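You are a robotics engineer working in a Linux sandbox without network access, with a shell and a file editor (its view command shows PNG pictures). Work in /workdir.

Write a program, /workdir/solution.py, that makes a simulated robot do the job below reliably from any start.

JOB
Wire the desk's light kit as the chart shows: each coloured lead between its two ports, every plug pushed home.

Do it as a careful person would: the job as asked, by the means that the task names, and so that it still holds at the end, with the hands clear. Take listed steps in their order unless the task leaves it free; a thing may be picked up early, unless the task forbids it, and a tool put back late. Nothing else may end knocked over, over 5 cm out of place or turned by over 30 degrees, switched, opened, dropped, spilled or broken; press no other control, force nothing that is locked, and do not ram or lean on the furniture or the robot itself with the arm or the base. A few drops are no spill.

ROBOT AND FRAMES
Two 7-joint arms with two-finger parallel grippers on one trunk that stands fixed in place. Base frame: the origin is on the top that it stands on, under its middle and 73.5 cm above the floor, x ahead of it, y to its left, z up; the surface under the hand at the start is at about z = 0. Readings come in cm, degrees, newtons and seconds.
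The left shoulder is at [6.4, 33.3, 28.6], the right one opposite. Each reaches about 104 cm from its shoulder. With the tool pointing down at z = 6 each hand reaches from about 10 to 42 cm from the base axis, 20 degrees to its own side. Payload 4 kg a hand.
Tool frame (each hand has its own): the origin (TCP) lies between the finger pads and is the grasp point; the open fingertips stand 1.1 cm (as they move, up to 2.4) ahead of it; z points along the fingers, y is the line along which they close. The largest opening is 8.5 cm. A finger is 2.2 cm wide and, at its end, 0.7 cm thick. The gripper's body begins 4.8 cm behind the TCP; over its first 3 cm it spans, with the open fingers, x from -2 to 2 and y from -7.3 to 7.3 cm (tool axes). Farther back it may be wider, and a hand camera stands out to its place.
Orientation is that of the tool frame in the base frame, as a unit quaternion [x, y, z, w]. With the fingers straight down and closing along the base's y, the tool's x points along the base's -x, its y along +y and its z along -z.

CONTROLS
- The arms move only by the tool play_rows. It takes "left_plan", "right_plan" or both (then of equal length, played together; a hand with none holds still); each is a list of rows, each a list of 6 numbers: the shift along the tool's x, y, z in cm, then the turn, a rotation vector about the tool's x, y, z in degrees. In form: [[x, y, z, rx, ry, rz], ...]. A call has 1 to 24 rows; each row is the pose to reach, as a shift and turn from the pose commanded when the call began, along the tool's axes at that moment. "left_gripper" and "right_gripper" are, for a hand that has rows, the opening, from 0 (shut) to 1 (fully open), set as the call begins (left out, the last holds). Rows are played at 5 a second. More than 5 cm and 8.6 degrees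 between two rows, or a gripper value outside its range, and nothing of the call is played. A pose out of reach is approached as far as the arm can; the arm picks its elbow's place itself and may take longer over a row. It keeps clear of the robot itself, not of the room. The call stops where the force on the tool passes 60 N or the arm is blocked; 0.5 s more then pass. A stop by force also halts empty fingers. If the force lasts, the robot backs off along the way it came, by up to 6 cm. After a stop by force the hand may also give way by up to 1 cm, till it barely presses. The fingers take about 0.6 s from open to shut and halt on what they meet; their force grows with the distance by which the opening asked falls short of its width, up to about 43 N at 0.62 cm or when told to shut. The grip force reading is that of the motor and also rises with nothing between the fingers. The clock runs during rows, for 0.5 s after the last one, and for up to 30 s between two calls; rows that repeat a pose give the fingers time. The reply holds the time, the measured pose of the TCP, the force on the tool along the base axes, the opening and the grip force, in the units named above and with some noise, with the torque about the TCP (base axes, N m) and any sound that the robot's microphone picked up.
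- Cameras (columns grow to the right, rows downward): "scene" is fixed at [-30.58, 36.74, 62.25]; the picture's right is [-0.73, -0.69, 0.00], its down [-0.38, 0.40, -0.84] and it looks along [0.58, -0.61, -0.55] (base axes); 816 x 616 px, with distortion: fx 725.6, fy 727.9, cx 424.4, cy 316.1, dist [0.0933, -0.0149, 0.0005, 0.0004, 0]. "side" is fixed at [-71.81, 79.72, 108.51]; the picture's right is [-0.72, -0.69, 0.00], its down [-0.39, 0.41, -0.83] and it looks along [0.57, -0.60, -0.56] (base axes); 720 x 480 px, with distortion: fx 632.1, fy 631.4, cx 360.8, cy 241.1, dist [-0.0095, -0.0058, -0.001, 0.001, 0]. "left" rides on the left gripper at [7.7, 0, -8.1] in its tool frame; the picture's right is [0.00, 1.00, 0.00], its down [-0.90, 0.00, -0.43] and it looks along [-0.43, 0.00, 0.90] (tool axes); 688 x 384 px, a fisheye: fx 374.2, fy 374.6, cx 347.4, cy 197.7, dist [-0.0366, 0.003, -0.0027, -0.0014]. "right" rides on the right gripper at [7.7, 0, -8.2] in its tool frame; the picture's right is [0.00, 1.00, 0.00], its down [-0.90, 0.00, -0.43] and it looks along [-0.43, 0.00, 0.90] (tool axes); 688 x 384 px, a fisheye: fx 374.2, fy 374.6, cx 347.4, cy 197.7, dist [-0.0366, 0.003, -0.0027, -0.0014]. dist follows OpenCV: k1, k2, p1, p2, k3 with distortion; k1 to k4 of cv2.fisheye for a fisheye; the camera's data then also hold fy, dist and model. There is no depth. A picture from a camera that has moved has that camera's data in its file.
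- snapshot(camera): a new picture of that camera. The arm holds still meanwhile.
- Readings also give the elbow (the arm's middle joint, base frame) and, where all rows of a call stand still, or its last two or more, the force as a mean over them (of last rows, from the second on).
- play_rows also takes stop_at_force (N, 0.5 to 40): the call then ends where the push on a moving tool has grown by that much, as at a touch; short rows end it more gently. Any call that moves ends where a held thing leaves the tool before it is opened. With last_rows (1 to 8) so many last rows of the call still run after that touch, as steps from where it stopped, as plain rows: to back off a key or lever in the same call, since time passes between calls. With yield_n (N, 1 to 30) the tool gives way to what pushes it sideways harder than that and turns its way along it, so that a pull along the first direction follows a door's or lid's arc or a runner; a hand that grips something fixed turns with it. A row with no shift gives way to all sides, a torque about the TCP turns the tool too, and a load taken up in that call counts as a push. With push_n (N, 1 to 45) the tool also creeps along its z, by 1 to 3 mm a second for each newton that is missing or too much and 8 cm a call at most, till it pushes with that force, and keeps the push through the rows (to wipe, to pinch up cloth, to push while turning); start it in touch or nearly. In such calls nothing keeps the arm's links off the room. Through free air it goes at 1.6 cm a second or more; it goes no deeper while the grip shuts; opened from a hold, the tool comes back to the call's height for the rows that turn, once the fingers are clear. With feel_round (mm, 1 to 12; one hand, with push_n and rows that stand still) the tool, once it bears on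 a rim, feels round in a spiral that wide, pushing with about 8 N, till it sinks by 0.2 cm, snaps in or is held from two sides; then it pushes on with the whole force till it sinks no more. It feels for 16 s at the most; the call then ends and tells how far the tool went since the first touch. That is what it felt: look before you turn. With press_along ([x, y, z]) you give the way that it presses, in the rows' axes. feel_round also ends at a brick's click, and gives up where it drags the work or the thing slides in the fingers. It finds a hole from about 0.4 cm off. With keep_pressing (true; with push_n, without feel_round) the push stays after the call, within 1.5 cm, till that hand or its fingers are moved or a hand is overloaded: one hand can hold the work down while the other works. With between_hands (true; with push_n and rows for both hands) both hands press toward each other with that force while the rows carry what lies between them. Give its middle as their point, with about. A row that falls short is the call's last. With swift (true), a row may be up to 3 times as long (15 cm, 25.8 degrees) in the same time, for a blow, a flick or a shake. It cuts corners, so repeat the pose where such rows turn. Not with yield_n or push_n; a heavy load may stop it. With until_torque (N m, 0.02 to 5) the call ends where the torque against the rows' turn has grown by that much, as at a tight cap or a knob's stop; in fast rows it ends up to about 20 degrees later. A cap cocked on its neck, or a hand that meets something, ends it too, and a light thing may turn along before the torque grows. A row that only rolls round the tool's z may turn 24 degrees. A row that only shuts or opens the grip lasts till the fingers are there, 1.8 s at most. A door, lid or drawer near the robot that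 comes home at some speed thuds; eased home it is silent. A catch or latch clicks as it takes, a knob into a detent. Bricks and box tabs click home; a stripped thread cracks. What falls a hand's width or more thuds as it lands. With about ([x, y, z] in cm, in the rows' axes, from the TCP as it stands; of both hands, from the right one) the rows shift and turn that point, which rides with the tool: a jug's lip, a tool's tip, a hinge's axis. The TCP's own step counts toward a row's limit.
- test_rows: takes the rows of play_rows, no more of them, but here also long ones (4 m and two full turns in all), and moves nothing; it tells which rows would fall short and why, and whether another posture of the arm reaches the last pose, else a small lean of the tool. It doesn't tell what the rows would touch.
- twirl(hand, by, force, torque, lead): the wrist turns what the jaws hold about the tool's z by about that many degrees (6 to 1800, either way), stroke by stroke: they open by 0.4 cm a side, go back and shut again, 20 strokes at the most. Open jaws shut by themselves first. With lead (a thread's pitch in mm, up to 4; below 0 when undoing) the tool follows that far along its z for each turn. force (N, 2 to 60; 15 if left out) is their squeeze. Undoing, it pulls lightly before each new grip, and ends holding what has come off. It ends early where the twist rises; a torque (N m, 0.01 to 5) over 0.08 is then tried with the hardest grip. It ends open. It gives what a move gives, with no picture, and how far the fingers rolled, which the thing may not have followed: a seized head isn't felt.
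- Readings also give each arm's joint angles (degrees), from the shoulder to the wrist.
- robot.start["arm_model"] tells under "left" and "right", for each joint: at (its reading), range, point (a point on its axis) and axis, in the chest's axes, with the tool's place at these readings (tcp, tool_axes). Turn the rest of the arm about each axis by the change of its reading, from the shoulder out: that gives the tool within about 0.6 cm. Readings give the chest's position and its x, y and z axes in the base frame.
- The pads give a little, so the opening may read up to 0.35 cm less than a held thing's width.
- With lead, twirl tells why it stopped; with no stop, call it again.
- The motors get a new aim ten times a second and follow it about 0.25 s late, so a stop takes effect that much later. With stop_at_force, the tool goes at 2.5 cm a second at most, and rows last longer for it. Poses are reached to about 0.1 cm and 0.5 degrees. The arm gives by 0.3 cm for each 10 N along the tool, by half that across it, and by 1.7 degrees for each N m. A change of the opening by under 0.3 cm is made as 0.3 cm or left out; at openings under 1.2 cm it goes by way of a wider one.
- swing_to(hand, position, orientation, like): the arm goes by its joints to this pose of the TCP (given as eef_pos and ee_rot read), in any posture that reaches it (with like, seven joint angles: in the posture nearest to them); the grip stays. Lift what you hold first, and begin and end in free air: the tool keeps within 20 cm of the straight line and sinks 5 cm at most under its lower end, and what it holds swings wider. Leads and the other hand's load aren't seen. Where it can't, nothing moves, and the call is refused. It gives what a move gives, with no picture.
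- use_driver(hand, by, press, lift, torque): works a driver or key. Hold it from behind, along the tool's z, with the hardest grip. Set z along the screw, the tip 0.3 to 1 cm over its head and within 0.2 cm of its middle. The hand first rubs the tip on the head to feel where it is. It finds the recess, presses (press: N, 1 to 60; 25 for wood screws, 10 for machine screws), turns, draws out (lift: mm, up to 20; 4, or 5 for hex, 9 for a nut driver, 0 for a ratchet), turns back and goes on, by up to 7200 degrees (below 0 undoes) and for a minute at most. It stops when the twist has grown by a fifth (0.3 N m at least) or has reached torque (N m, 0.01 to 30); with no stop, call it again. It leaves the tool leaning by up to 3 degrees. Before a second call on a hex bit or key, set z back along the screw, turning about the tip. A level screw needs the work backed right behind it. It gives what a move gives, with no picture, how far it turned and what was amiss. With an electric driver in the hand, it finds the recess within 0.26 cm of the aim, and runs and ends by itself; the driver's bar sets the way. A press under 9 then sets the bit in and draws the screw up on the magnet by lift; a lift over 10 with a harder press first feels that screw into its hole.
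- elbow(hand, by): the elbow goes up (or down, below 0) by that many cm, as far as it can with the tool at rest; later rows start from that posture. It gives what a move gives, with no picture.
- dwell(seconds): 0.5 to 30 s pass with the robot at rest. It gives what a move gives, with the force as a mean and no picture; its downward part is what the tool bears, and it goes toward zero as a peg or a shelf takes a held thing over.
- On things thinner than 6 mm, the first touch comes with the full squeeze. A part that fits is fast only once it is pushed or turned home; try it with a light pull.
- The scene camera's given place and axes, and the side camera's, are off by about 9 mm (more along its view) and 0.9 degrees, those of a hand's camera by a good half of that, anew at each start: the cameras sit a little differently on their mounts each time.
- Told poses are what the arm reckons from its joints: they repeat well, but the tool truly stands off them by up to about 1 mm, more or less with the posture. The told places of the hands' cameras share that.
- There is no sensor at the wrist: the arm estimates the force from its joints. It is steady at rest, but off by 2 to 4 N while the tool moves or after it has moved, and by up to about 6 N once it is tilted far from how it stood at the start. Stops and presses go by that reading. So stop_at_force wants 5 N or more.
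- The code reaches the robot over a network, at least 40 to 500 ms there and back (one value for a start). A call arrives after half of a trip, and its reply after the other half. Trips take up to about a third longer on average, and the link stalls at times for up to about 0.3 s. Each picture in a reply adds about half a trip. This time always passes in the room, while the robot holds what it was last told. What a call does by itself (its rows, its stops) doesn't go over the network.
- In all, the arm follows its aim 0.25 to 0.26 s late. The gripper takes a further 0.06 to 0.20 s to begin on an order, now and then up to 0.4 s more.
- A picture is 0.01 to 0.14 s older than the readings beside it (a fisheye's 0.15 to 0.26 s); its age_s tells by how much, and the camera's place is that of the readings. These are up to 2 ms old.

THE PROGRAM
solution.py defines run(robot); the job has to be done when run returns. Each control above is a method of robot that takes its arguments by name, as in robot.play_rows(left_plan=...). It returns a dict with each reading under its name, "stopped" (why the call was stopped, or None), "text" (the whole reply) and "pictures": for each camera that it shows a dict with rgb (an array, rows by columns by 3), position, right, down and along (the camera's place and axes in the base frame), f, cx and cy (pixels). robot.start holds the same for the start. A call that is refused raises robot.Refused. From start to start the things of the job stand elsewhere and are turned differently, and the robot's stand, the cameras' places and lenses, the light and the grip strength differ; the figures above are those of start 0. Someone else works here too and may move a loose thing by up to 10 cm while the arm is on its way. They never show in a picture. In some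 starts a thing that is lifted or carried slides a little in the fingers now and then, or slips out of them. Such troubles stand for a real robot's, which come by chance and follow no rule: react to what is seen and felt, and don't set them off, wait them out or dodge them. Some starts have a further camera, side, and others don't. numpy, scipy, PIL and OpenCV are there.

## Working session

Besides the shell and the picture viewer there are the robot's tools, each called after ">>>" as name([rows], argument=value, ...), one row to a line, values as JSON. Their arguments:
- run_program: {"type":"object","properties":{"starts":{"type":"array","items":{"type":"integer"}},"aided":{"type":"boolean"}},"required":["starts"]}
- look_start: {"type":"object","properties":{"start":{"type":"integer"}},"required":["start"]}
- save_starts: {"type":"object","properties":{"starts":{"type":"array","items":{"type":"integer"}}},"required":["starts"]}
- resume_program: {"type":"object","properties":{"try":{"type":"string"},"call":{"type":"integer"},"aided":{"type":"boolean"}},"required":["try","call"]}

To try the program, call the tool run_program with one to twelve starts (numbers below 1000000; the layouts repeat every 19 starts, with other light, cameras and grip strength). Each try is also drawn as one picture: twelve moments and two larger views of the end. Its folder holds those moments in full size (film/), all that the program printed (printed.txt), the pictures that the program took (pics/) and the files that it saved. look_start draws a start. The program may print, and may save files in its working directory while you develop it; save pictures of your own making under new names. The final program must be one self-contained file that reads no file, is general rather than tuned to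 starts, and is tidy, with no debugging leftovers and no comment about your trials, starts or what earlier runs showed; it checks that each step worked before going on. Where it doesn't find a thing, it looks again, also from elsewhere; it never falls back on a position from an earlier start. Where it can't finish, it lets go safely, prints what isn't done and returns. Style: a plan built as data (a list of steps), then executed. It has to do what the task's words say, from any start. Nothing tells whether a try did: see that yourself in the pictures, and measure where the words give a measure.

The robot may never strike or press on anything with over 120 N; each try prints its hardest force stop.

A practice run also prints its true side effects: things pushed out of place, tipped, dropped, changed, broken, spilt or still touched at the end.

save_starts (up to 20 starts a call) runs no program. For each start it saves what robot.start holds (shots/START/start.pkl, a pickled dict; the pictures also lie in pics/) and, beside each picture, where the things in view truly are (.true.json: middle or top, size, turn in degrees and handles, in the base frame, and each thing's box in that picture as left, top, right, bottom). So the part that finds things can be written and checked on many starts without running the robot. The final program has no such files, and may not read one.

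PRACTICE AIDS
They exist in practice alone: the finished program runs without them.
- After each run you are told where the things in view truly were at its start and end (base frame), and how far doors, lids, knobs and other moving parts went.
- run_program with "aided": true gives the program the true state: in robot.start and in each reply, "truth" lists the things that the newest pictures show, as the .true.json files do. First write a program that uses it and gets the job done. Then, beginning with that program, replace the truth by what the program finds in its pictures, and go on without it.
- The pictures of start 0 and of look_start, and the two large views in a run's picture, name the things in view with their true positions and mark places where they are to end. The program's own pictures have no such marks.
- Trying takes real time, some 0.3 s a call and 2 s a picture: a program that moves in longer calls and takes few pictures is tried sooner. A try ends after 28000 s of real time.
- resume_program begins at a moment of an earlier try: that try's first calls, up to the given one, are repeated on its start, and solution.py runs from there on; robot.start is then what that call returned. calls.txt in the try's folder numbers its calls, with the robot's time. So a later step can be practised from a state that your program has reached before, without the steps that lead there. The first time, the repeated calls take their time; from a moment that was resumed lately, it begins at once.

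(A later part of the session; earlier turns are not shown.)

View /workdir/v/a.png

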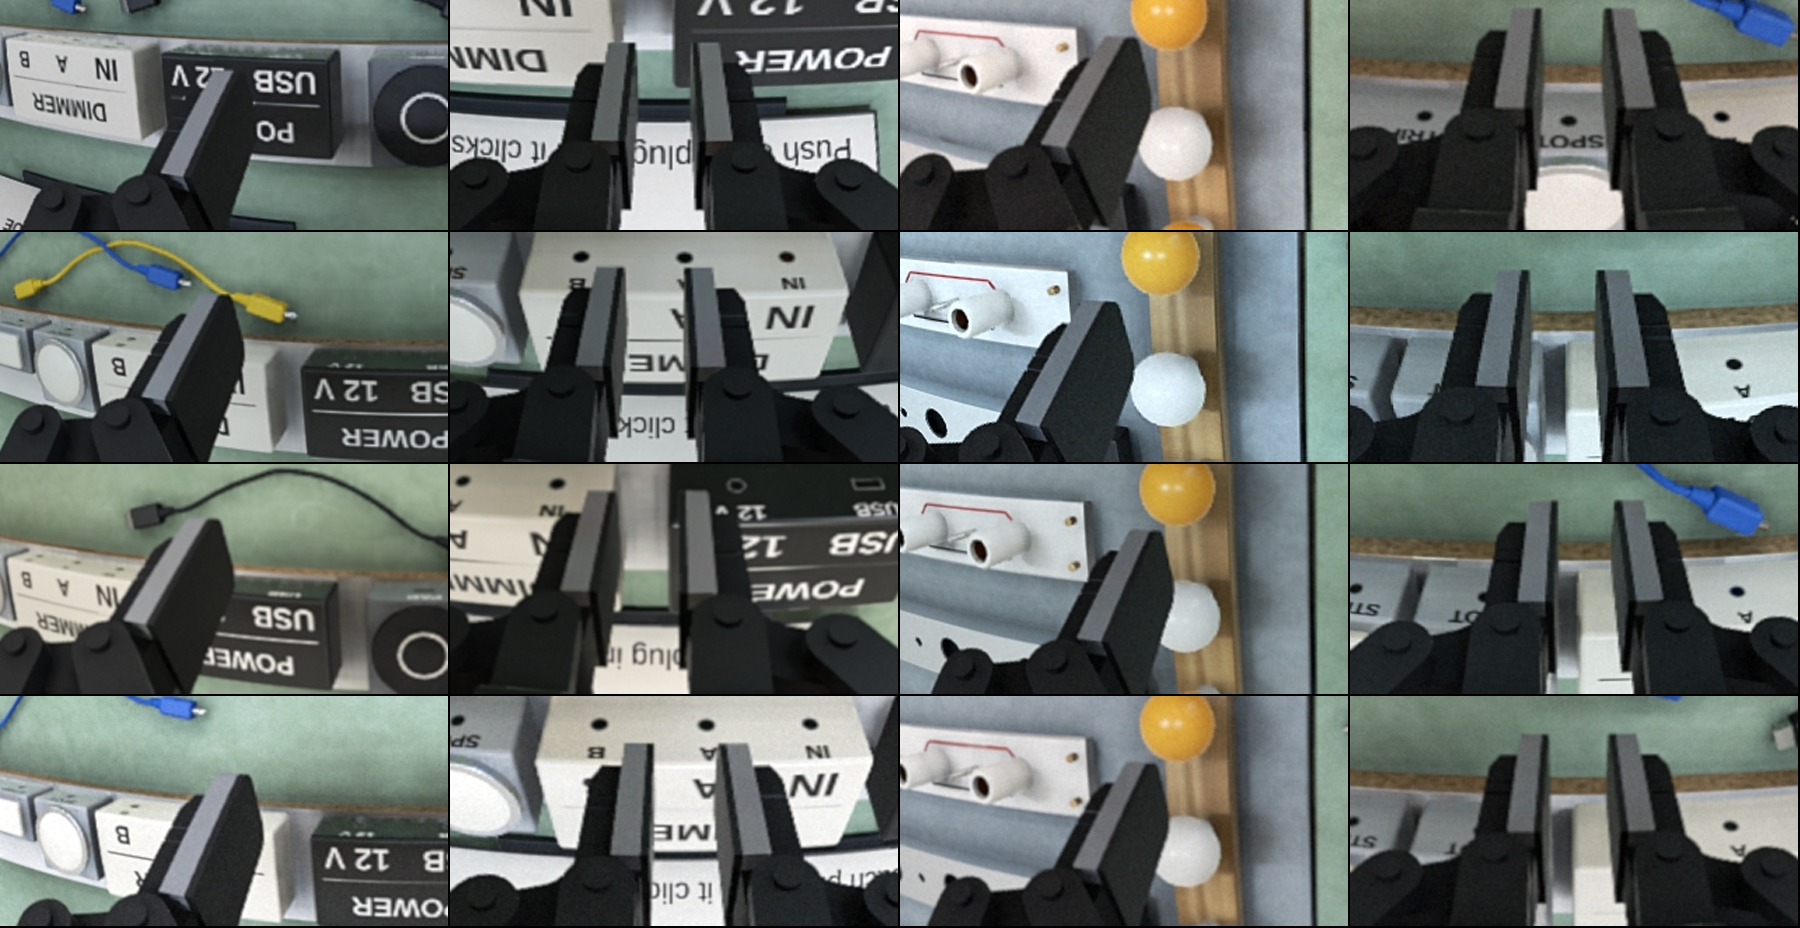

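```bash
cd /workdir; ls; ls src runs; cat src/a_head.py src/b_arm.py
```

```text
ba0.py
camlib.py
dev.py
kin.py
lay.py
laydraw.py
mo.py
mont.py
pics
pr.py
runs
sh.py
shots
solution.py
src
start0
t1.py
t2.py
t3.py
t4.py
t5.py
t6.py
v
runs:
002_start13
003_start0
004_start0
005_start0
005_start12
005_start15
005_start6
006_start1
006_start10
006_start11
006_start13
006_start16
006_start17
006_start2
006_start3
006_start4
006_start5
006_start8
006_start9

src:
a_head.py
b_arm.py
c_view.py
e_board.py
x_collect.py
import numpy as np
import cv2
from scipy import ndimage
from scipy.optimize import least_squares
from scipy.spatial.transform import Rotation as Rot

UP = np.array([0.0, 0.0, 1.0])


def unit(v):
    v = np.asarray(v, float)
    return v / np.maximum(np.linalg.norm(v, axis=-1, keepdims=True), 1e-9)


def turn(yaw=0.0, pitch=0.0, roll=0.0):
    """Frame whose x points along yaw, nose raised by pitch, rolled about that x (degrees)."""
    return Rot.from_euler("ZYX", [yaw, -pitch, roll], degrees=True).as_matrix()


def tool_down(yaw=0.0, lean=0.0, roll=0.0):
    """Tool axes with the fingers down, the camera facing along yaw, the tips leaning forward."""
    return turn(yaw, 0, roll) @ turn(0, lean) @ np.diag([-1.0, 1.0, -1.0])


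# ---------------------------------------------------------------- the arms

# Balls (x, y, z, radius) that wrap the hand and wrist, in the tool frame, and the mast, in the base frame.
HAND_BALLS = np.array([[0, 0, -1, 1.7], [0, 3.2, -5.5, 2.2], [0, -3.2, -5.5, 2.2], [0, 0, -10.5, 4.0],
                       [7.9, 0, -9.0, 2.4], [-6.5, 0, -11, 2.2], [6, 2.4, -17, 2.8], [6, -2.4, -17, 2.8],
                       [0, 0, -17, 4.0], [0, 0, -24, 4.0], [0, 0, -31, 4.8]])
MAST_BALLS = np.array([[0, 0, 3, 4.8], [0, 0, 7.5, 4.5], [4, 0, 10, 3.3], [-5, 0, 10, 4]]
                      + [[(12 - z) * 0.18, 0, z, 2.4] for z in range(15, 80, 5)] + [[-12, 0, 88, 9]])


def gaps(a, b):
    """Smallest gap between two batches of balls."""
    d = np.linalg.norm(a[..., :, None, :3] - b[..., None, :, :3], axis=-1)
    return (d - a[..., :, None, 3] - b[..., None, :, 3]).min((-1, -2))


class Chain:
    """Kinematics of one arm, for batches of joint angles in degrees."""

    def __init__(self, start, side):
        model = start["arm_model"][side]
        origin, axes = np.array(start["chest position"]), np.array(start["chest axes"]).T
        self.at = np.array(model["at"])
        self.low, self.high = np.array(model["range"]).T
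        self.points = np.array(model["point"]) @ axes.T + origin
        self.axes = unit(np.array(model["axis"]) @ axes.T)
        self.tcp = axes @ model["tcp"] + origin
        self.tool = axes @ np.array(model["tool_axes"]).T
        self.skew = np.array([np.cross(np.eye(3), a) for a in self.axes])
        self.skew2 = self.skew @ self.skew

    def forward(self, q):
        angle = np.radians(q - self.at)[:, :, None, None]
        steps = np.eye(3) + np.sin(angle) * self.skew + (1 - np.cos(angle)) * self.skew2
        R, shift = np.tile(np.eye(3), (len(q), 1, 1)), 0.0
        points, axes = np.empty((2, len(q), 7, 3))
        for i in range(7):
            points[:, i], axes[:, i] = R @ self.points[i] + shift, R @ self.axes[i]
            R = R @ steps[:, i]
            shift = points[:, i] - R @ self.points[i]
        return R @ self.tcp + shift, R @ self.tool, points, axes

    def solve(self, q, p, R, rounds):
        """Damped least squares towards the poses; joints near their ends are eased away from them."""
        for k in range(rounds + 1):
            here, facing, points, axes = self.forward(q)
            twist = Rot.from_matrix(R @ facing.transpose(0, 2, 1), **FAST_ROTATION).as_rotvec()
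            error = np.c_[p - here, 20 * twist]
            if k == rounds:
                return q, np.linalg.norm(error, axis=1)
            Jt = np.concatenate([np.cross(axes, here[:, None] - points), 20 * axes], 2)
            J = Jt.transpose(0, 2, 1)
            ease = np.maximum(0, self.low + 20 - q) - np.maximum(0, q - self.high + 20)
            ease = np.radians(ease) * [0.4, 0.4, 0.4, 0, 0.4, 0.4, 0.4] * (k < rounds - 2)
            rest = error[..., None] - J @ ease[..., None]
            step = (Jt @ np.linalg.solve(J @ Jt + 0.5 * np.eye(6), rest))[..., 0] + ease
            step /= np.maximum(1, np.abs(step).max(1) / 0.4)[:, None]
            q = np.clip(q + np.degrees(step), self.low, self.high)

    def balls(self, q):
        """Balls round the hand, the forearm and the upper arm with its column."""
        p, R, points, _ = self.forward(q)

        def wrap(centres, radii):
            return np.concatenate([centres, np.broadcast_to(radii, centres.shape[:2])[..., None]], 2)

        def line(i, j, ts):
            return points[:, None, i] + np.array(ts)[:, None] * (points[:, None, j] - points[:, None, i])

        hand = wrap(p[:, None] + HAND_BALLS[:, :3] @ R.transpose(0, 2, 1), HAND_BALLS[:, 3])
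        forearm = wrap(line(3, 5, [0.2, 0.4, 0.6, 0.8]), 4.4)
        upper = wrap(line(1, 3, np.linspace(0, 1, 7)), np.array([6, 5.5, 5, 4.5, 5, 5.5, 6]))
        column = wrap(line(0, 1, [-1, -0.5, 0, 0.5]), 4.8)
        return hand, forearm, upper, column

    def strain(self, q, others):
        """How awkward the postures are (0 is easy, 100 and more impossible) among the other balls."""
        hand, forearm, upper, column = self.balls(q)
        room = np.minimum(gaps(np.concatenate([hand, forearm, upper], 1), others),
                          gaps(hand, np.concatenate([upper[:, :4], column], 1)))
        spare = np.minimum(q - self.low, self.high - q) * [1, 1, 1, 3, 1, 1, 1]
        elbow = upper[:, -1, 2]
        return (np.maximum(0, 1 - spare / 25) ** 2).sum(1) * 12 + np.maximum(0, 4 - room) ** 2 * 0.8 \
            + np.maximum(0, 62 - elbow) ** 2 * 0.01 + np.maximum(0, 10 - q[:, 5]) * 0.1 \
            + 100 * ((room < 0.3) | (elbow < 32) | (spare.min(1) < 1.5))

    def seeds(self, p):
        """Elbow-up guesses for a tool near p: the elbow to either side, the wrist rolled either way."""
        bearing = np.degrees(np.arctan2(p[1] - self.points[0, 1], p[0] - self.points[0, 0]))
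        sense = np.sign(self.axes[0, 2])
        return np.array([[sense * (bearing + side), 25, -sense * side * 1.2, 100, 0, 60, roll]
                         for side in (-70, -35, 0, 35, 70) for roll in (-110, 110)], float)


FAST_ROTATION = {}


class Hand:
    """One arm of the robot: keeps its last readings and the pose that it was told to hold."""

    def __init__(self, robot, side):
        self.robot, self.side, self.chain = robot, side, Chain(robot.start, side)
        self.other = None
        self.note(robot.start)
        self.aim = self.pose

    def note(self, reply):
        read = {k[len(self.side) + 1:]: v for k, v in reply.items() if k.startswith(self.side + "_")}
        self.pose = np.array(read["eef_pos"], float), Rot.from_quat(read["ee_rot"]).as_matrix()
        self.joints = np.array(read["joint angles"], float)
        self.force = np.array(read.get("mean force", read["ft_force"]), float)
        self.width = read["width"]
        self.reply = reply

    def obstacles(self):
        return np.vstack([MAST_BALLS] + [b[0] for b in self.other.chain.balls(self.other.joints[None])])

    def row(self, p, R):
        at, facing = self.aim
        return np.r_[facing.T @ (p - at), Rot.from_matrix(facing.T @ R).as_rotvec(degrees=True)].tolist()

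    def play(self, poses, grip=None, **options):
        """Plays up to 24 poses as rows. True if nothing stopped them."""
        options[self.side + "_plan"] = [self.row(*pose) for pose in poses]
        if grip is not None:
            options[self.side + "_gripper"] = float(np.clip(grip / 8.5, 0, 1))
        self.note(self.robot.play_rows(**options))
        arrived = not self.reply["stopped"] and np.linalg.norm(self.pose[0] - poses[-1][0]) < 0.5
        self.aim = poses[-1] if arrived else self.pose
        return arrived

    def move(self, *corners, step=4.0, settle=1, grip=None, **options):
        """Goes in straight lines through the corner poses. True if it arrived."""
        poses = spread([self.aim, *corners], step, 8.0)
        poses += poses[-1:] * settle
        return all(self.play(poses[i:i + 24], grip, **options) for i in range(0, len(poses), 24))

    def can_follow(self, *corners):
        poses = spread([self.aim, *corners], 60.0, 60.0)
        answer = self.robot.test_rows(**{self.side + "_plan": [self.row(*pose) for pose in poses]})
        log('test', answer['text'][:300])
        return "fall short" not in answer["text"]

    def posture(self, p, R):
        """The easiest joint angles for a pose, or None."""
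        q, miss = self.chain.solve(np.vstack([self.joints, self.chain.seeds(p)]), p, R, 40)
        cost = self.chain.strain(q, self.obstacles()) + 100 * (miss > 0.1)
        best = np.argmin(cost + np.abs(q - self.joints).max(1) * 0.02)
        return q[best] if cost[best] < 100 else None

    def swing(self, p, R, like=None):
        like = self.posture(p, R) if like is None else like
        if like is None:
            return False
        try:
            self.note(self.robot.swing_to(hand=self.side, position=list(map(float, p)), like=like.tolist(),
                                          orientation=Rot.from_matrix(R).as_quat().tolist()))
        except self.robot.Refused as refusal:
            log('refused', refusal)
            return False
        arrived = np.linalg.norm(self.pose[0] - p) < 0.5
        self.aim = (np.array(p, float), R) if arrived else self.pose
        return arrived


def spread(corners, step, angle):
    """Poses along straight lines through the corners, at most step cm and angle degrees apart."""
    poses = []
    for (p0, R0), (p1, R1) in zip(corners, corners[1:]):
        twist = Rot.from_matrix(R0.T @ R1).as_rotvec(degrees=True)
        n = int(max(np.linalg.norm(np.subtract(p1, p0)) / step, np.linalg.norm(twist) / angle)) + 1
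        poses += [(p0 + np.subtract(p1, p0) * t, R0 @ Rot.from_rotvec(twist * t, degrees=True).as_matrix())
                  for t in np.arange(1, n + 1) / n]
    return poses
```

```bash
cd /workdir; cat src/c_view.py src/e_board.py src/x_collect.py dev.py t5.py sh.py mo.py
```

```text
# ---------------------------------------------------------------- pictures

class View:
    """A hand camera's picture, with the tool pose that it was taken from and the camera's mount error."""

    def __init__(self, picture, tool, width, mount):
        self.picture, self.tool, self.width = picture, tool, width
        self.rgb = picture["rgb"].astype(np.float32)
        told = np.array([picture["right"], picture["down"], picture["along"]], float).T
        self.told = np.array(picture["position"], float), Rot.from_matrix(told).as_matrix()
        self.focal = np.array([picture["f"], picture["fy"]])
        self.middle = np.array([picture["cx"], picture["cy"]])
        self.remount(mount)

    def remount(self, mount):
        p, R = self.told
        self.p, self.R = p + R @ mount[:3], R @ Rot.from_rotvec(mount[3:], degrees=True).as_matrix()

    def stretch(self, angle):
        return np.polyval([*self.picture["dist"][::-1], 1.0], angle * angle)

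    def pixels(self, points):
        q = (np.asarray(points, float) - self.p) @ self.R
        r = np.maximum(np.hypot(q[..., 0], q[..., 1]), 1e-9)
        angle = np.minimum(np.arctan2(r, q[..., 2]), 1.3)
        return self.middle + self.focal * q[..., :2] * (angle * self.stretch(angle) / r)[..., None]

    def rays(self, pixels):
        xy = (np.asarray(pixels, float) - self.middle) / self.focal
        angle = r = np.maximum(np.linalg.norm(xy, axis=-1), 1e-9)
        for _ in range(8):
            angle = r / self.stretch(angle)
        return np.concatenate([xy * (np.sin(angle) / r)[..., None], np.cos(angle)[..., None]], -1) @ self.R.T

    def at(self, image, pixels, outside=0.0):
        """Values of an image of this picture's size at a 2-d array of pixel positions."""
        return cv2.remap(image, pixels.astype(np.float32), None, cv2.INTER_LINEAR,
                         borderMode=cv2.BORDER_CONSTANT, borderValue=(outside,) * 3)


def grid(origin, row_axis, rows, column_axis, columns):
    """Points of a plane: origin + rows along one axis + columns along another."""
    return origin + np.multiply.outer(rows, row_axis)[:, None] + np.multiply.outer(columns, column_axis)[None]


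def peak(score):
    """Row, column (between cells) and height of the highest point of a score map."""
    i, j = np.unravel_index(np.argmax(score), score.shape)
    if not (0 < i < score.shape[0] - 1 and 0 < j < score.shape[1] - 1):
        return float(i), float(j), -1.0

    def vertex(a, b, c):
        return 0.5 * (a - c) / min(a - 2 * b + c, -1e-9)

    return i + vertex(*score[i - 1:i + 2, j]), j + vertex(*score[i, j - 1:j + 2]), float(score[i, j])


# ---------------------------------------------------------------- the kit's board

# Each port's place along the board (to the left of DIMMER A) and how it looks.
PORTS = {"PAD": (27.0, "slot"), "POWER USB": (18.25, "framed slot"), "POWER 12 V": (12.25, "ring"),
         "DIMMER IN": (4.5, "hole"), "DIMMER A": (0.0, "hole"), "DIMMER B": (-4.5, "hole"),
         "SPOT": (-11.0, "hole"), "STRIP": (-17.2, "hole")}
PORT_HEIGHT = 3.65


def port_template(look, cell, blur):
    half = 1.05 if "slot" in look else 0.7
    z, y = np.meshgrid(*[np.arange(-round(h / cell), round(h / cell) + 1) * cell for h in (0.62, half)],
                       indexing="ij")
    outside = np.maximum(abs(y) - 0.66, abs(z) - 0.3) if "slot" in look else np.hypot(y, z) - 0.34
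    shade = np.exp(-((outside - 0.06) / 0.06) ** 2) if look in ("ring", "framed slot") \
        else np.clip(outside / cell + 0.5, 0, 1)
    return cv2.GaussianBlur(shade.astype(np.float32), (0, 0), blur / cell)


def match_port(view, look, guess, along, reach):
    """Pixel of the port of this look that lies within reach of the guess, and how well it matches."""
    cell = 0.03
    template = port_template(look, cell, 0.0022 * np.linalg.norm(guess - view.p) + 0.01)
    rows, columns = [np.arange(-n, n + 1) * cell for n in np.array(template.shape) // 2 + round(reach / cell)]
    pixels = view.pixels(grid(guess, UP, rows, along, columns))
    i, j, score = peak(cv2.matchTemplate(view.at(view.rgb.mean(2), pixels), template, cv2.TM_CCOEFF_NORMED))
    place = guess + UP * (i - round(reach / cell)) * cell + along * (j - round(reach / cell)) * cell
    return view.pixels(place), score

import pickle, time
LOG=open("log.txt","w")
def log(*a): print(*a,file=LOG,flush=True)
def cam_pose(c,R): return np.array(c,float)-R@[7.7,0,-8.15],R
def run(robot):
    np.set_printoptions(suppress=True,precision=2,linewidth=200)
    H={s:Hand(robot,s) for s in('left','right')};H['left'].other=H['right'];H['right'].other=H['left']
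    shots=[]
    def snap(h,tag):
        r=robot.snapshot(camera=h.side)
        shots.append(dict(tag=tag,side=h.side,pic=r['pictures'][h.side],pose=h.pose,width=h.width,truth=r.get('truth'),q=h.joints))
    def sw(h,p,R):
        t=time.time();c=h.reply['clock'];q0=h.joints;q=h.posture(np.array(p,float),R);ok=h.swing(np.array(p,float),R,q)
        log('swing',h.side,np.array(p),ok,h.pose[0]-p,q0,q,h.joints,round(h.reply['clock']-c,1),round(time.time()-t,1),h.reply['stopped'])
    def mv(h,p,R,**k):
        t=time.time();c=h.reply['clock'];ok=h.move((np.array(p,float),R),**k)
        log('move',h.side,np.array(p),ok,h.pose[0]-p,Rot.from_matrix(R.T@h.pose[1]).as_rotvec(degrees=True),h.joints,round(h.reply['clock']-c,1),round(time.time()-t,1),h.reply['stopped'])
    for s,h in H.items(): shots.append(dict(tag='start',side=s,pic=robot.start['pictures'][s],pose=h.pose,width=h.width,truth=robot.start.get('truth'),q=h.joints))
    park={'left':([28,45,36],tool_down(75)),'right':([28,-58,36],tool_down(-10))}
    sw(H['right'],*park['right'])
    for s,ys,ps in(('left',(6,-20),(4,-12)),('right',(-42,-15),(-2,-18))):
        h=H[s]
        if s=='left': sw(h,*cam_pose((22,ys[0],36),tool_down(0,-25)))
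        else: sw(h,*cam_pose((22,ys[0],36),tool_down(0,-25)))
        snap(h,'over')
        mv(h,*cam_pose((22,ys[1],36),tool_down(0,-25)));snap(h,'over')
        mv(h,*cam_pose((16,ps[0],20),tool_down(0,12)),grip=3.4);snap(h,'port')
        mv(h,*cam_pose((17,ps[1],20),tool_down(0,12 if s=='left' else 0)),grip=1.4);snap(h,'port')
        mv(h,*cam_pose((19,-22,17),tool_down(40,10)),grip=8.5) if s=='left' else mv(h,*cam_pose((19,-16,17),tool_down(15,10)),grip=8.5)
        snap(h,'port')
        mv(h,*cam_pose((19,0,17),tool_down(-20 if s=='left' else -40,10)));snap(h,'port')
        mv(h,*cam_pose((25,-8,42),tool_down(0,5)),grip=2.4);snap(h,'high')
        if s=='left': sw(h,*park[s])
    pickle.dump(shots,open('shots.pkl','wb'))
import pickle,sys,os,glob,time
def log(*a): print(*a)
def dump(*a,**k): pass
for f in sorted(glob.glob('/workdir/src/[a-w]_*.py')): exec(compile(open(f).read(),f,'exec'))
np.set_printoptions(suppress=True,precision=2,linewidth=220)
def shots(run): return pickle.load(open(f'/workdir/runs/{run}/shots.pkl','rb'))
def mk(s,m=None): return View(s['pic'],s['pose'],s['width'],np.zeros(6) if m is None else m)
def u8(a): return np.clip(a,0,255).astype(np.uint8)
def tile(ims,cols,name='v/a.png'):
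    ims=[u8(i) if i.ndim==3 else np.dstack([u8(i)]*3) for i in ims]
    h=max(i.shape[0] for i in ims);w=max(i.shape[1] for i in ims)
    ims=[np.pad(i,((0,h-i.shape[0]+2),(0,w-i.shape[1]+2),(0,0))) for i in ims]
    while len(ims)%cols: ims.append(ims[0]*0)
    cv2.imwrite('/workdir/'+name,np.vstack([np.hstack(ims[k:k+cols]) for k in range(0,len(ims),cols)])[:,:,::-1])
from dev import *
OFF={0:(0,0),8:(0,-10),11:(0,-5),12:(0,-15),14:(0,0),15:(-5,-5),18:(0,-5)}
names=list(PORTS)
def ref(run,verbose=True):
    S=shots(run);n=int(run.split('start')[1])%19;o=OFF.get(n,(0,5))
    V=[(int(s['side']=='right'),mk(s)) for s in S if s['tag']=='port']
    x=np.r_[np.zeros(12),32.45+o[0],-15.9+o[1],3.65,0,np.zeros(16)]
    def port(x,k):
        a=np.radians(x[15]);al=np.array([-np.sin(a),np.cos(a),0])
        return x[12:15]+al*(PORTS[names[k]][0]+x[16+k])+np.array([x[24+k],0,0]),al
    for reach in (1.3,.8,.3):
        obs=[]
        for h,v in V:
            v.remount(x[6*h:6*h+6])
            for k,nm in enumerate(names):
                p,al=port(x,k);uv=v.pixels(p)
                if not(15<uv[0]<673 and 15<uv[1]<370):continue
                px,sc=match_port(v,PORTS[nm][1],p,al,reach)
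                if sc>.7: obs.append((h,v,k,px,sc))
        def res(x):
            for h,v in V: v.remount(x[6*h:6*h+6])
            return np.r_[np.concatenate([v.pixels(port(x,k)[0])-px for h,v,k,px,sc in obs])/.6,x[:12]/.5,x[16:]/.3,x[20]/.001,x[28]/.001]
        s=least_squares(res,x,loss='soft_l1');x=s.x
    r=np.linalg.norm(s.fun[:2*len(obs)].reshape(-1,2),axis=1)*.6
    if verbose: print(run,len(obs),'rms',np.median(r).round(2),r.max().round(1),'L',x[:6],'R',x[6:12],'B',x[12:16],'\n   dy',x[16:24],'dx',x[24:],'sc',np.array([np.median([o[4] for o in obs if o[2]==k] or [0]) for k in range(8)]))
    return x
if __name__=='__main__':
    R={}
    for run in sorted(os.path.basename(os.path.dirname(f)) for f in glob.glob('runs/00[5-8]*/shots.pkl')): R[run]=ref(run)
    pickle.dump(R,open('v/ref.pkl','wb'))
import sys,pickle,cv2,numpy as np
# sh.py run cols scale idx...
S=pickle.load(open(f'runs/{sys.argv[1]}/shots.pkl','rb'));cols=int(sys.argv[2]);sc=float(sys.argv[3]);ims=[]
for i in map(int,sys.argv[4:]):
    im=cv2.resize(S[i]['pic']['rgb'][:,:,::-1],None,fx=sc,fy=sc,interpolation=cv2.INTER_CUBIC if sc>1 else cv2.INTER_AREA).copy()
    cv2.putText(im,f"{i} {S[i]['tag']} {S[i]['side']}",(5,18),0,.55,(255,0,255),2);ims.append(im)
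while len(ims)%cols: ims.append(ims[0]*0)
cv2.imwrite('v/a.png',np.vstack([np.hstack(ims[k:k+cols]) for k in range(0,len(ims),cols)]))
import sys,cv2,numpy as np,os
# mo.py out cols scale files...
out,cols,sc=sys.argv[1],int(sys.argv[2]),float(sys.argv[3])
ims=[]
for f in sys.argv[4:]:
    im=cv2.imread(f); im=cv2.resize(im,None,fx=sc,fy=sc,interpolation=cv2.INTER_CUBIC if sc>1 else cv2.INTER_AREA)
    cv2.putText(im,os.path.basename(f)[:-4],(5,18),0,.55,(255,0,255),2); ims.append(im)
h=max(i.shape[0] for i in ims);w=max(i.shape[1] for i in ims)
ims=[np.pad(i,((0,h-i.shape[0]),(0,w-i.shape[1]),(0,0))) for i in ims]
while len(ims)%cols: ims.append(ims[0]*0)
cv2.imwrite(out,np.vstack([np.hstack(ims[k:k+cols]) for k in range(0,len(ims),cols)]))
```

```bash
cd /workdir; python sh.py 006_start2 2 1 2 3 4 5 9 10; cat t6.py; cat camlib.py lay.py; ls v; cat shots/0/pics/*scene*.true.json | head -50
```

```text
from dev import *
R=pickle.load(open('v/ref.pkl','rb'));ims=[]
for run in list(R)[2:10]:
    S=shots(run)
    for k in (2,5) if len(ims)%4==0 else (9,12):
        ims.append(cv2.resize(S[k]['pic']['rgb'][220:,40:360] if k in(2,9) else S[k]['pic']['rgb'][220:,190:510],None,fx=1.4,fy=1.4,interpolation=cv2.INTER_CUBIC))
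tile(ims,4)
import numpy as np, json, cv2
from scipy.spatial.transform import Rotation as Rot
def load(f):
    d=json.load(open(f[:-4]+'.json')); d['rgb']=cv2.imread(f)[:,:,::-1].copy()
    return d
class Cam:
    def __init__(s,d,corr=None):
        s.d=d; s.rgb=d['rgb']
        R=np.array([d['right'],d['down'],d['along']],float).T
        u,_,v=np.linalg.svd(R); s.R0=u@v; s.p0=np.array(d['position'],float)
        s.set(np.zeros(6) if corr is None else corr)
    def set(s,c):
        s.p=s.p0+s.R0@c[:3]; s.R=s.R0@Rot.from_rotvec(c[3:],degrees=True).as_matrix()
    def proj(s,P):
        d=s.d; q=(np.asarray(P,float)-s.p)@s.R; k=d['dist']
        if d['model']=='fisheye':
            r=np.hypot(q[...,0],q[...,1]); t=np.arctan2(r,q[...,2]); t2=t*t
            g=t*(1+t2*(k[0]+t2*(k[1]+t2*(k[2]+t2*k[3]))))/np.maximum(r,1e-9)
            x,y=q[...,0]*g,q[...,1]*g
        else:
            a,b=q[...,0]/q[...,2],q[...,1]/q[...,2]; r2=a*a+b*b; g=1+r2*(k[0]+r2*(k[1]+r2*k[4]))
            x=a*g+2*k[2]*a*b+k[3]*(r2+2*a*a); y=b*g+k[2]*(r2+2*b*b)+2*k[3]*a*b
        return np.stack([d['cx']+d['f']*x,d['cy']+d['fy']*y],-1)
    def ray(s,uv):
        d=s.d;uv=np.asarray(uv,float);k=d['dist']
        x=(uv[...,0]-d['cx'])/d['f'];y=(uv[...,1]-d['cy'])/d['fy'];r=np.hypot(x,y);t=r.copy()
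        for _ in range(12):
            t2=t*t;t=r/(1+t2*(k[0]+t2*(k[1]+t2*(k[2]+t2*k[3]))))
        g=np.sin(t)/np.maximum(r,1e-9)
        return np.stack([x*g,y*g,np.cos(t)],-1)@s.R.T
    def patch(s,o,a,b,na,nb):
        P=np.asarray(o)+np.arange(na)[None,:,None]*np.asarray(a)+np.arange(nb)[:,None,None]*np.asarray(b)
        uv=s.proj(P).astype(np.float32)
        return cv2.remap(s.rgb,uv[...,0],uv[...,1],cv2.INTER_CUBIC)
import json,glob,numpy as np
for i in range(19):
    th={}
    for f in glob.glob(f'shots/{i}/pics/*.true.json'):
        for t in json.load(open(f))['things']:
            th[(t['name'],tuple(t['centre']))]=t
    print(i, ' | '.join(f"{t['name'][:3]} {t['centre']} {t['yaw']:.0f}"+(f" T{t['tilt']}" if t['tilt']!=90 else '') for k,t in sorted(th.items()) if 'plug' in k[0]))
    if i==0: print(set(k[0] for k in th))
names=set()
for f in glob.glob('shots/*/pics/*.true.json'):
    for t in json.load(open(f))['things']: names.add(t['name'])
print(names)
a.png
b.png
ba0.npy
lay.png
m0.png
m1.png
m2.png
m3.png
m4.png
ref.pkl
{"time_s": 0.0, "things": [{"name": "black lead", "centre": [15.4, -0.6, 0.3], "corners": [[16.7, 9.6, 0.6], [18.3, -10.4, 0.6], [18.3, -10.4, 0.6], [16.7, 9.6, 0.6]], "top_z": 0.6, "box": [270, 428, 397, 532]}, {"name": "black plug", "centre": [17.2, 11.8, 0.6], "size": [1.7, 1.2, 4.8], "yaw": -13.0, "tilt": 90, "foot_top_z": [0.0, 1.2], "box": [223, 528, 271, 558]}, {"name": "black plug", "centre": [19.2, -12.5, 0.6], "size": [1.7, 1.2, 4.8], "yaw": -158.0, "tilt": 90, "foot_top_z": [0.0, 1.2], "box": [393, 404, 415, 432]}, {"name": "red lead", "centre": [21.1, 1.2, 0.3], "corners": [[23.2, 11.3, 0.7], [23.2, -8.9, 0.7], [23.2, -8.9, 0.7], [23.2, 11.3, 0.7]], "top_z": 0.7, "box": [221, 415, 361, 507]}, {"name": "red plug", "centre":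 [23.9, 13.4, 0.7], "size": [1.4, 1.4, 4.8], "yaw": -17.0, "tilt": 90, "foot_top_z": [0.0, 1.4], "box": [174, 503, 222, 527]}, {"name": "red plug", "centre": [23.9, -11.0, 0.7], "size": [1.4, 1.4, 4.8], "yaw": -163.0, "tilt": 90, "foot_top_z": [0.0, 1.4], "box": [357, 393, 380, 418]}, {"name": "yellow lead", "centre": [18.2, -31.8, 0.3], "corners": [[19.5, -21.6, 0.7], [21.2, -41.7, 0.7], [21.2, -41.7, 0.7], [19.5, -21.6, 0.7]], "top_z": 0.7, "box": [452, 374, 482, 382]}, {"name": "yellow plug", "centre": [20.0, -19.5, 0.7], "size": [1.4, 1.4, 4.8], "yaw": -12.0, "tilt": 90, "foot_top_z": [0.0, 1.4], "box": [421, 380, 454, 398]}, {"name": "yellow plug", "centre": [22.0, -43.8, 0.7], "size": [1.4, 1.4, 4.8], "yaw": -158.0, "tilt": 90, "foot_top_z": [0.0, 1.4]}, {"name": "blue lead", "centre": [26.5, -16.4, 0.3], "corners": [[28.1, -26.5, 0.7], [28.1, -26.5, 0.7], [29.1, -6.4, 0.7], [29.1, -6.4, 0.7]], "top_z": 0.7, "box": [317, 341, 429, 404]}, {"name": "blue plug", "centre": [29.9, -4.3, 0.7], "size": [1.4, 1.4, 4.8], "yaw": -20.0, "tilt": 90, "foot_top_z": [0.0, 1.4], "box": [279, 400, 317, 418]}, {"name": "blue plug", "centre": [28.7, -28.7, 0.7], "size": [1.4, 1.4, 4.8], "yaw": -166.0, "tilt": 90, "foot_top_z": [0.0, 1.4], "box": [427, 324, 446, 343]}, {"name": "amber bulb", "centre": [41.5, -56.3, 4.7], "size": [4.5, 4.5, 8.2], "yaw": -90.0, "tilt": 0, "foot_top_z": [0.6, 8.9], "box": [478, 197, 504, 234]}, {"name": "white bulb", "centre": [33.5, -56.3, 4.7], "size": [4.5, 4.5, 8.2], "yaw": -90.0, "tilt": 0, "foot_top_z": [0.6, 8.9], "box": [514, 211, 539, 249]}, {"name": "amber bulb", "centre": [25.5, -56.3, 4.7], "size": [4.5, 4.5, 8.2], "yaw": -90.0, "tilt": 0, "foot_top_z": [0.6, 8.9]}, {"name": "end cap", "centre": [42.5, -62.8, 1.4], "size": [1.7, 5.8, 2.8], "yaw":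 -90.0, "tilt": 0, "foot_top_z": [0.0, 2.8], "box": [496, 214, 518, 236]}]}
```

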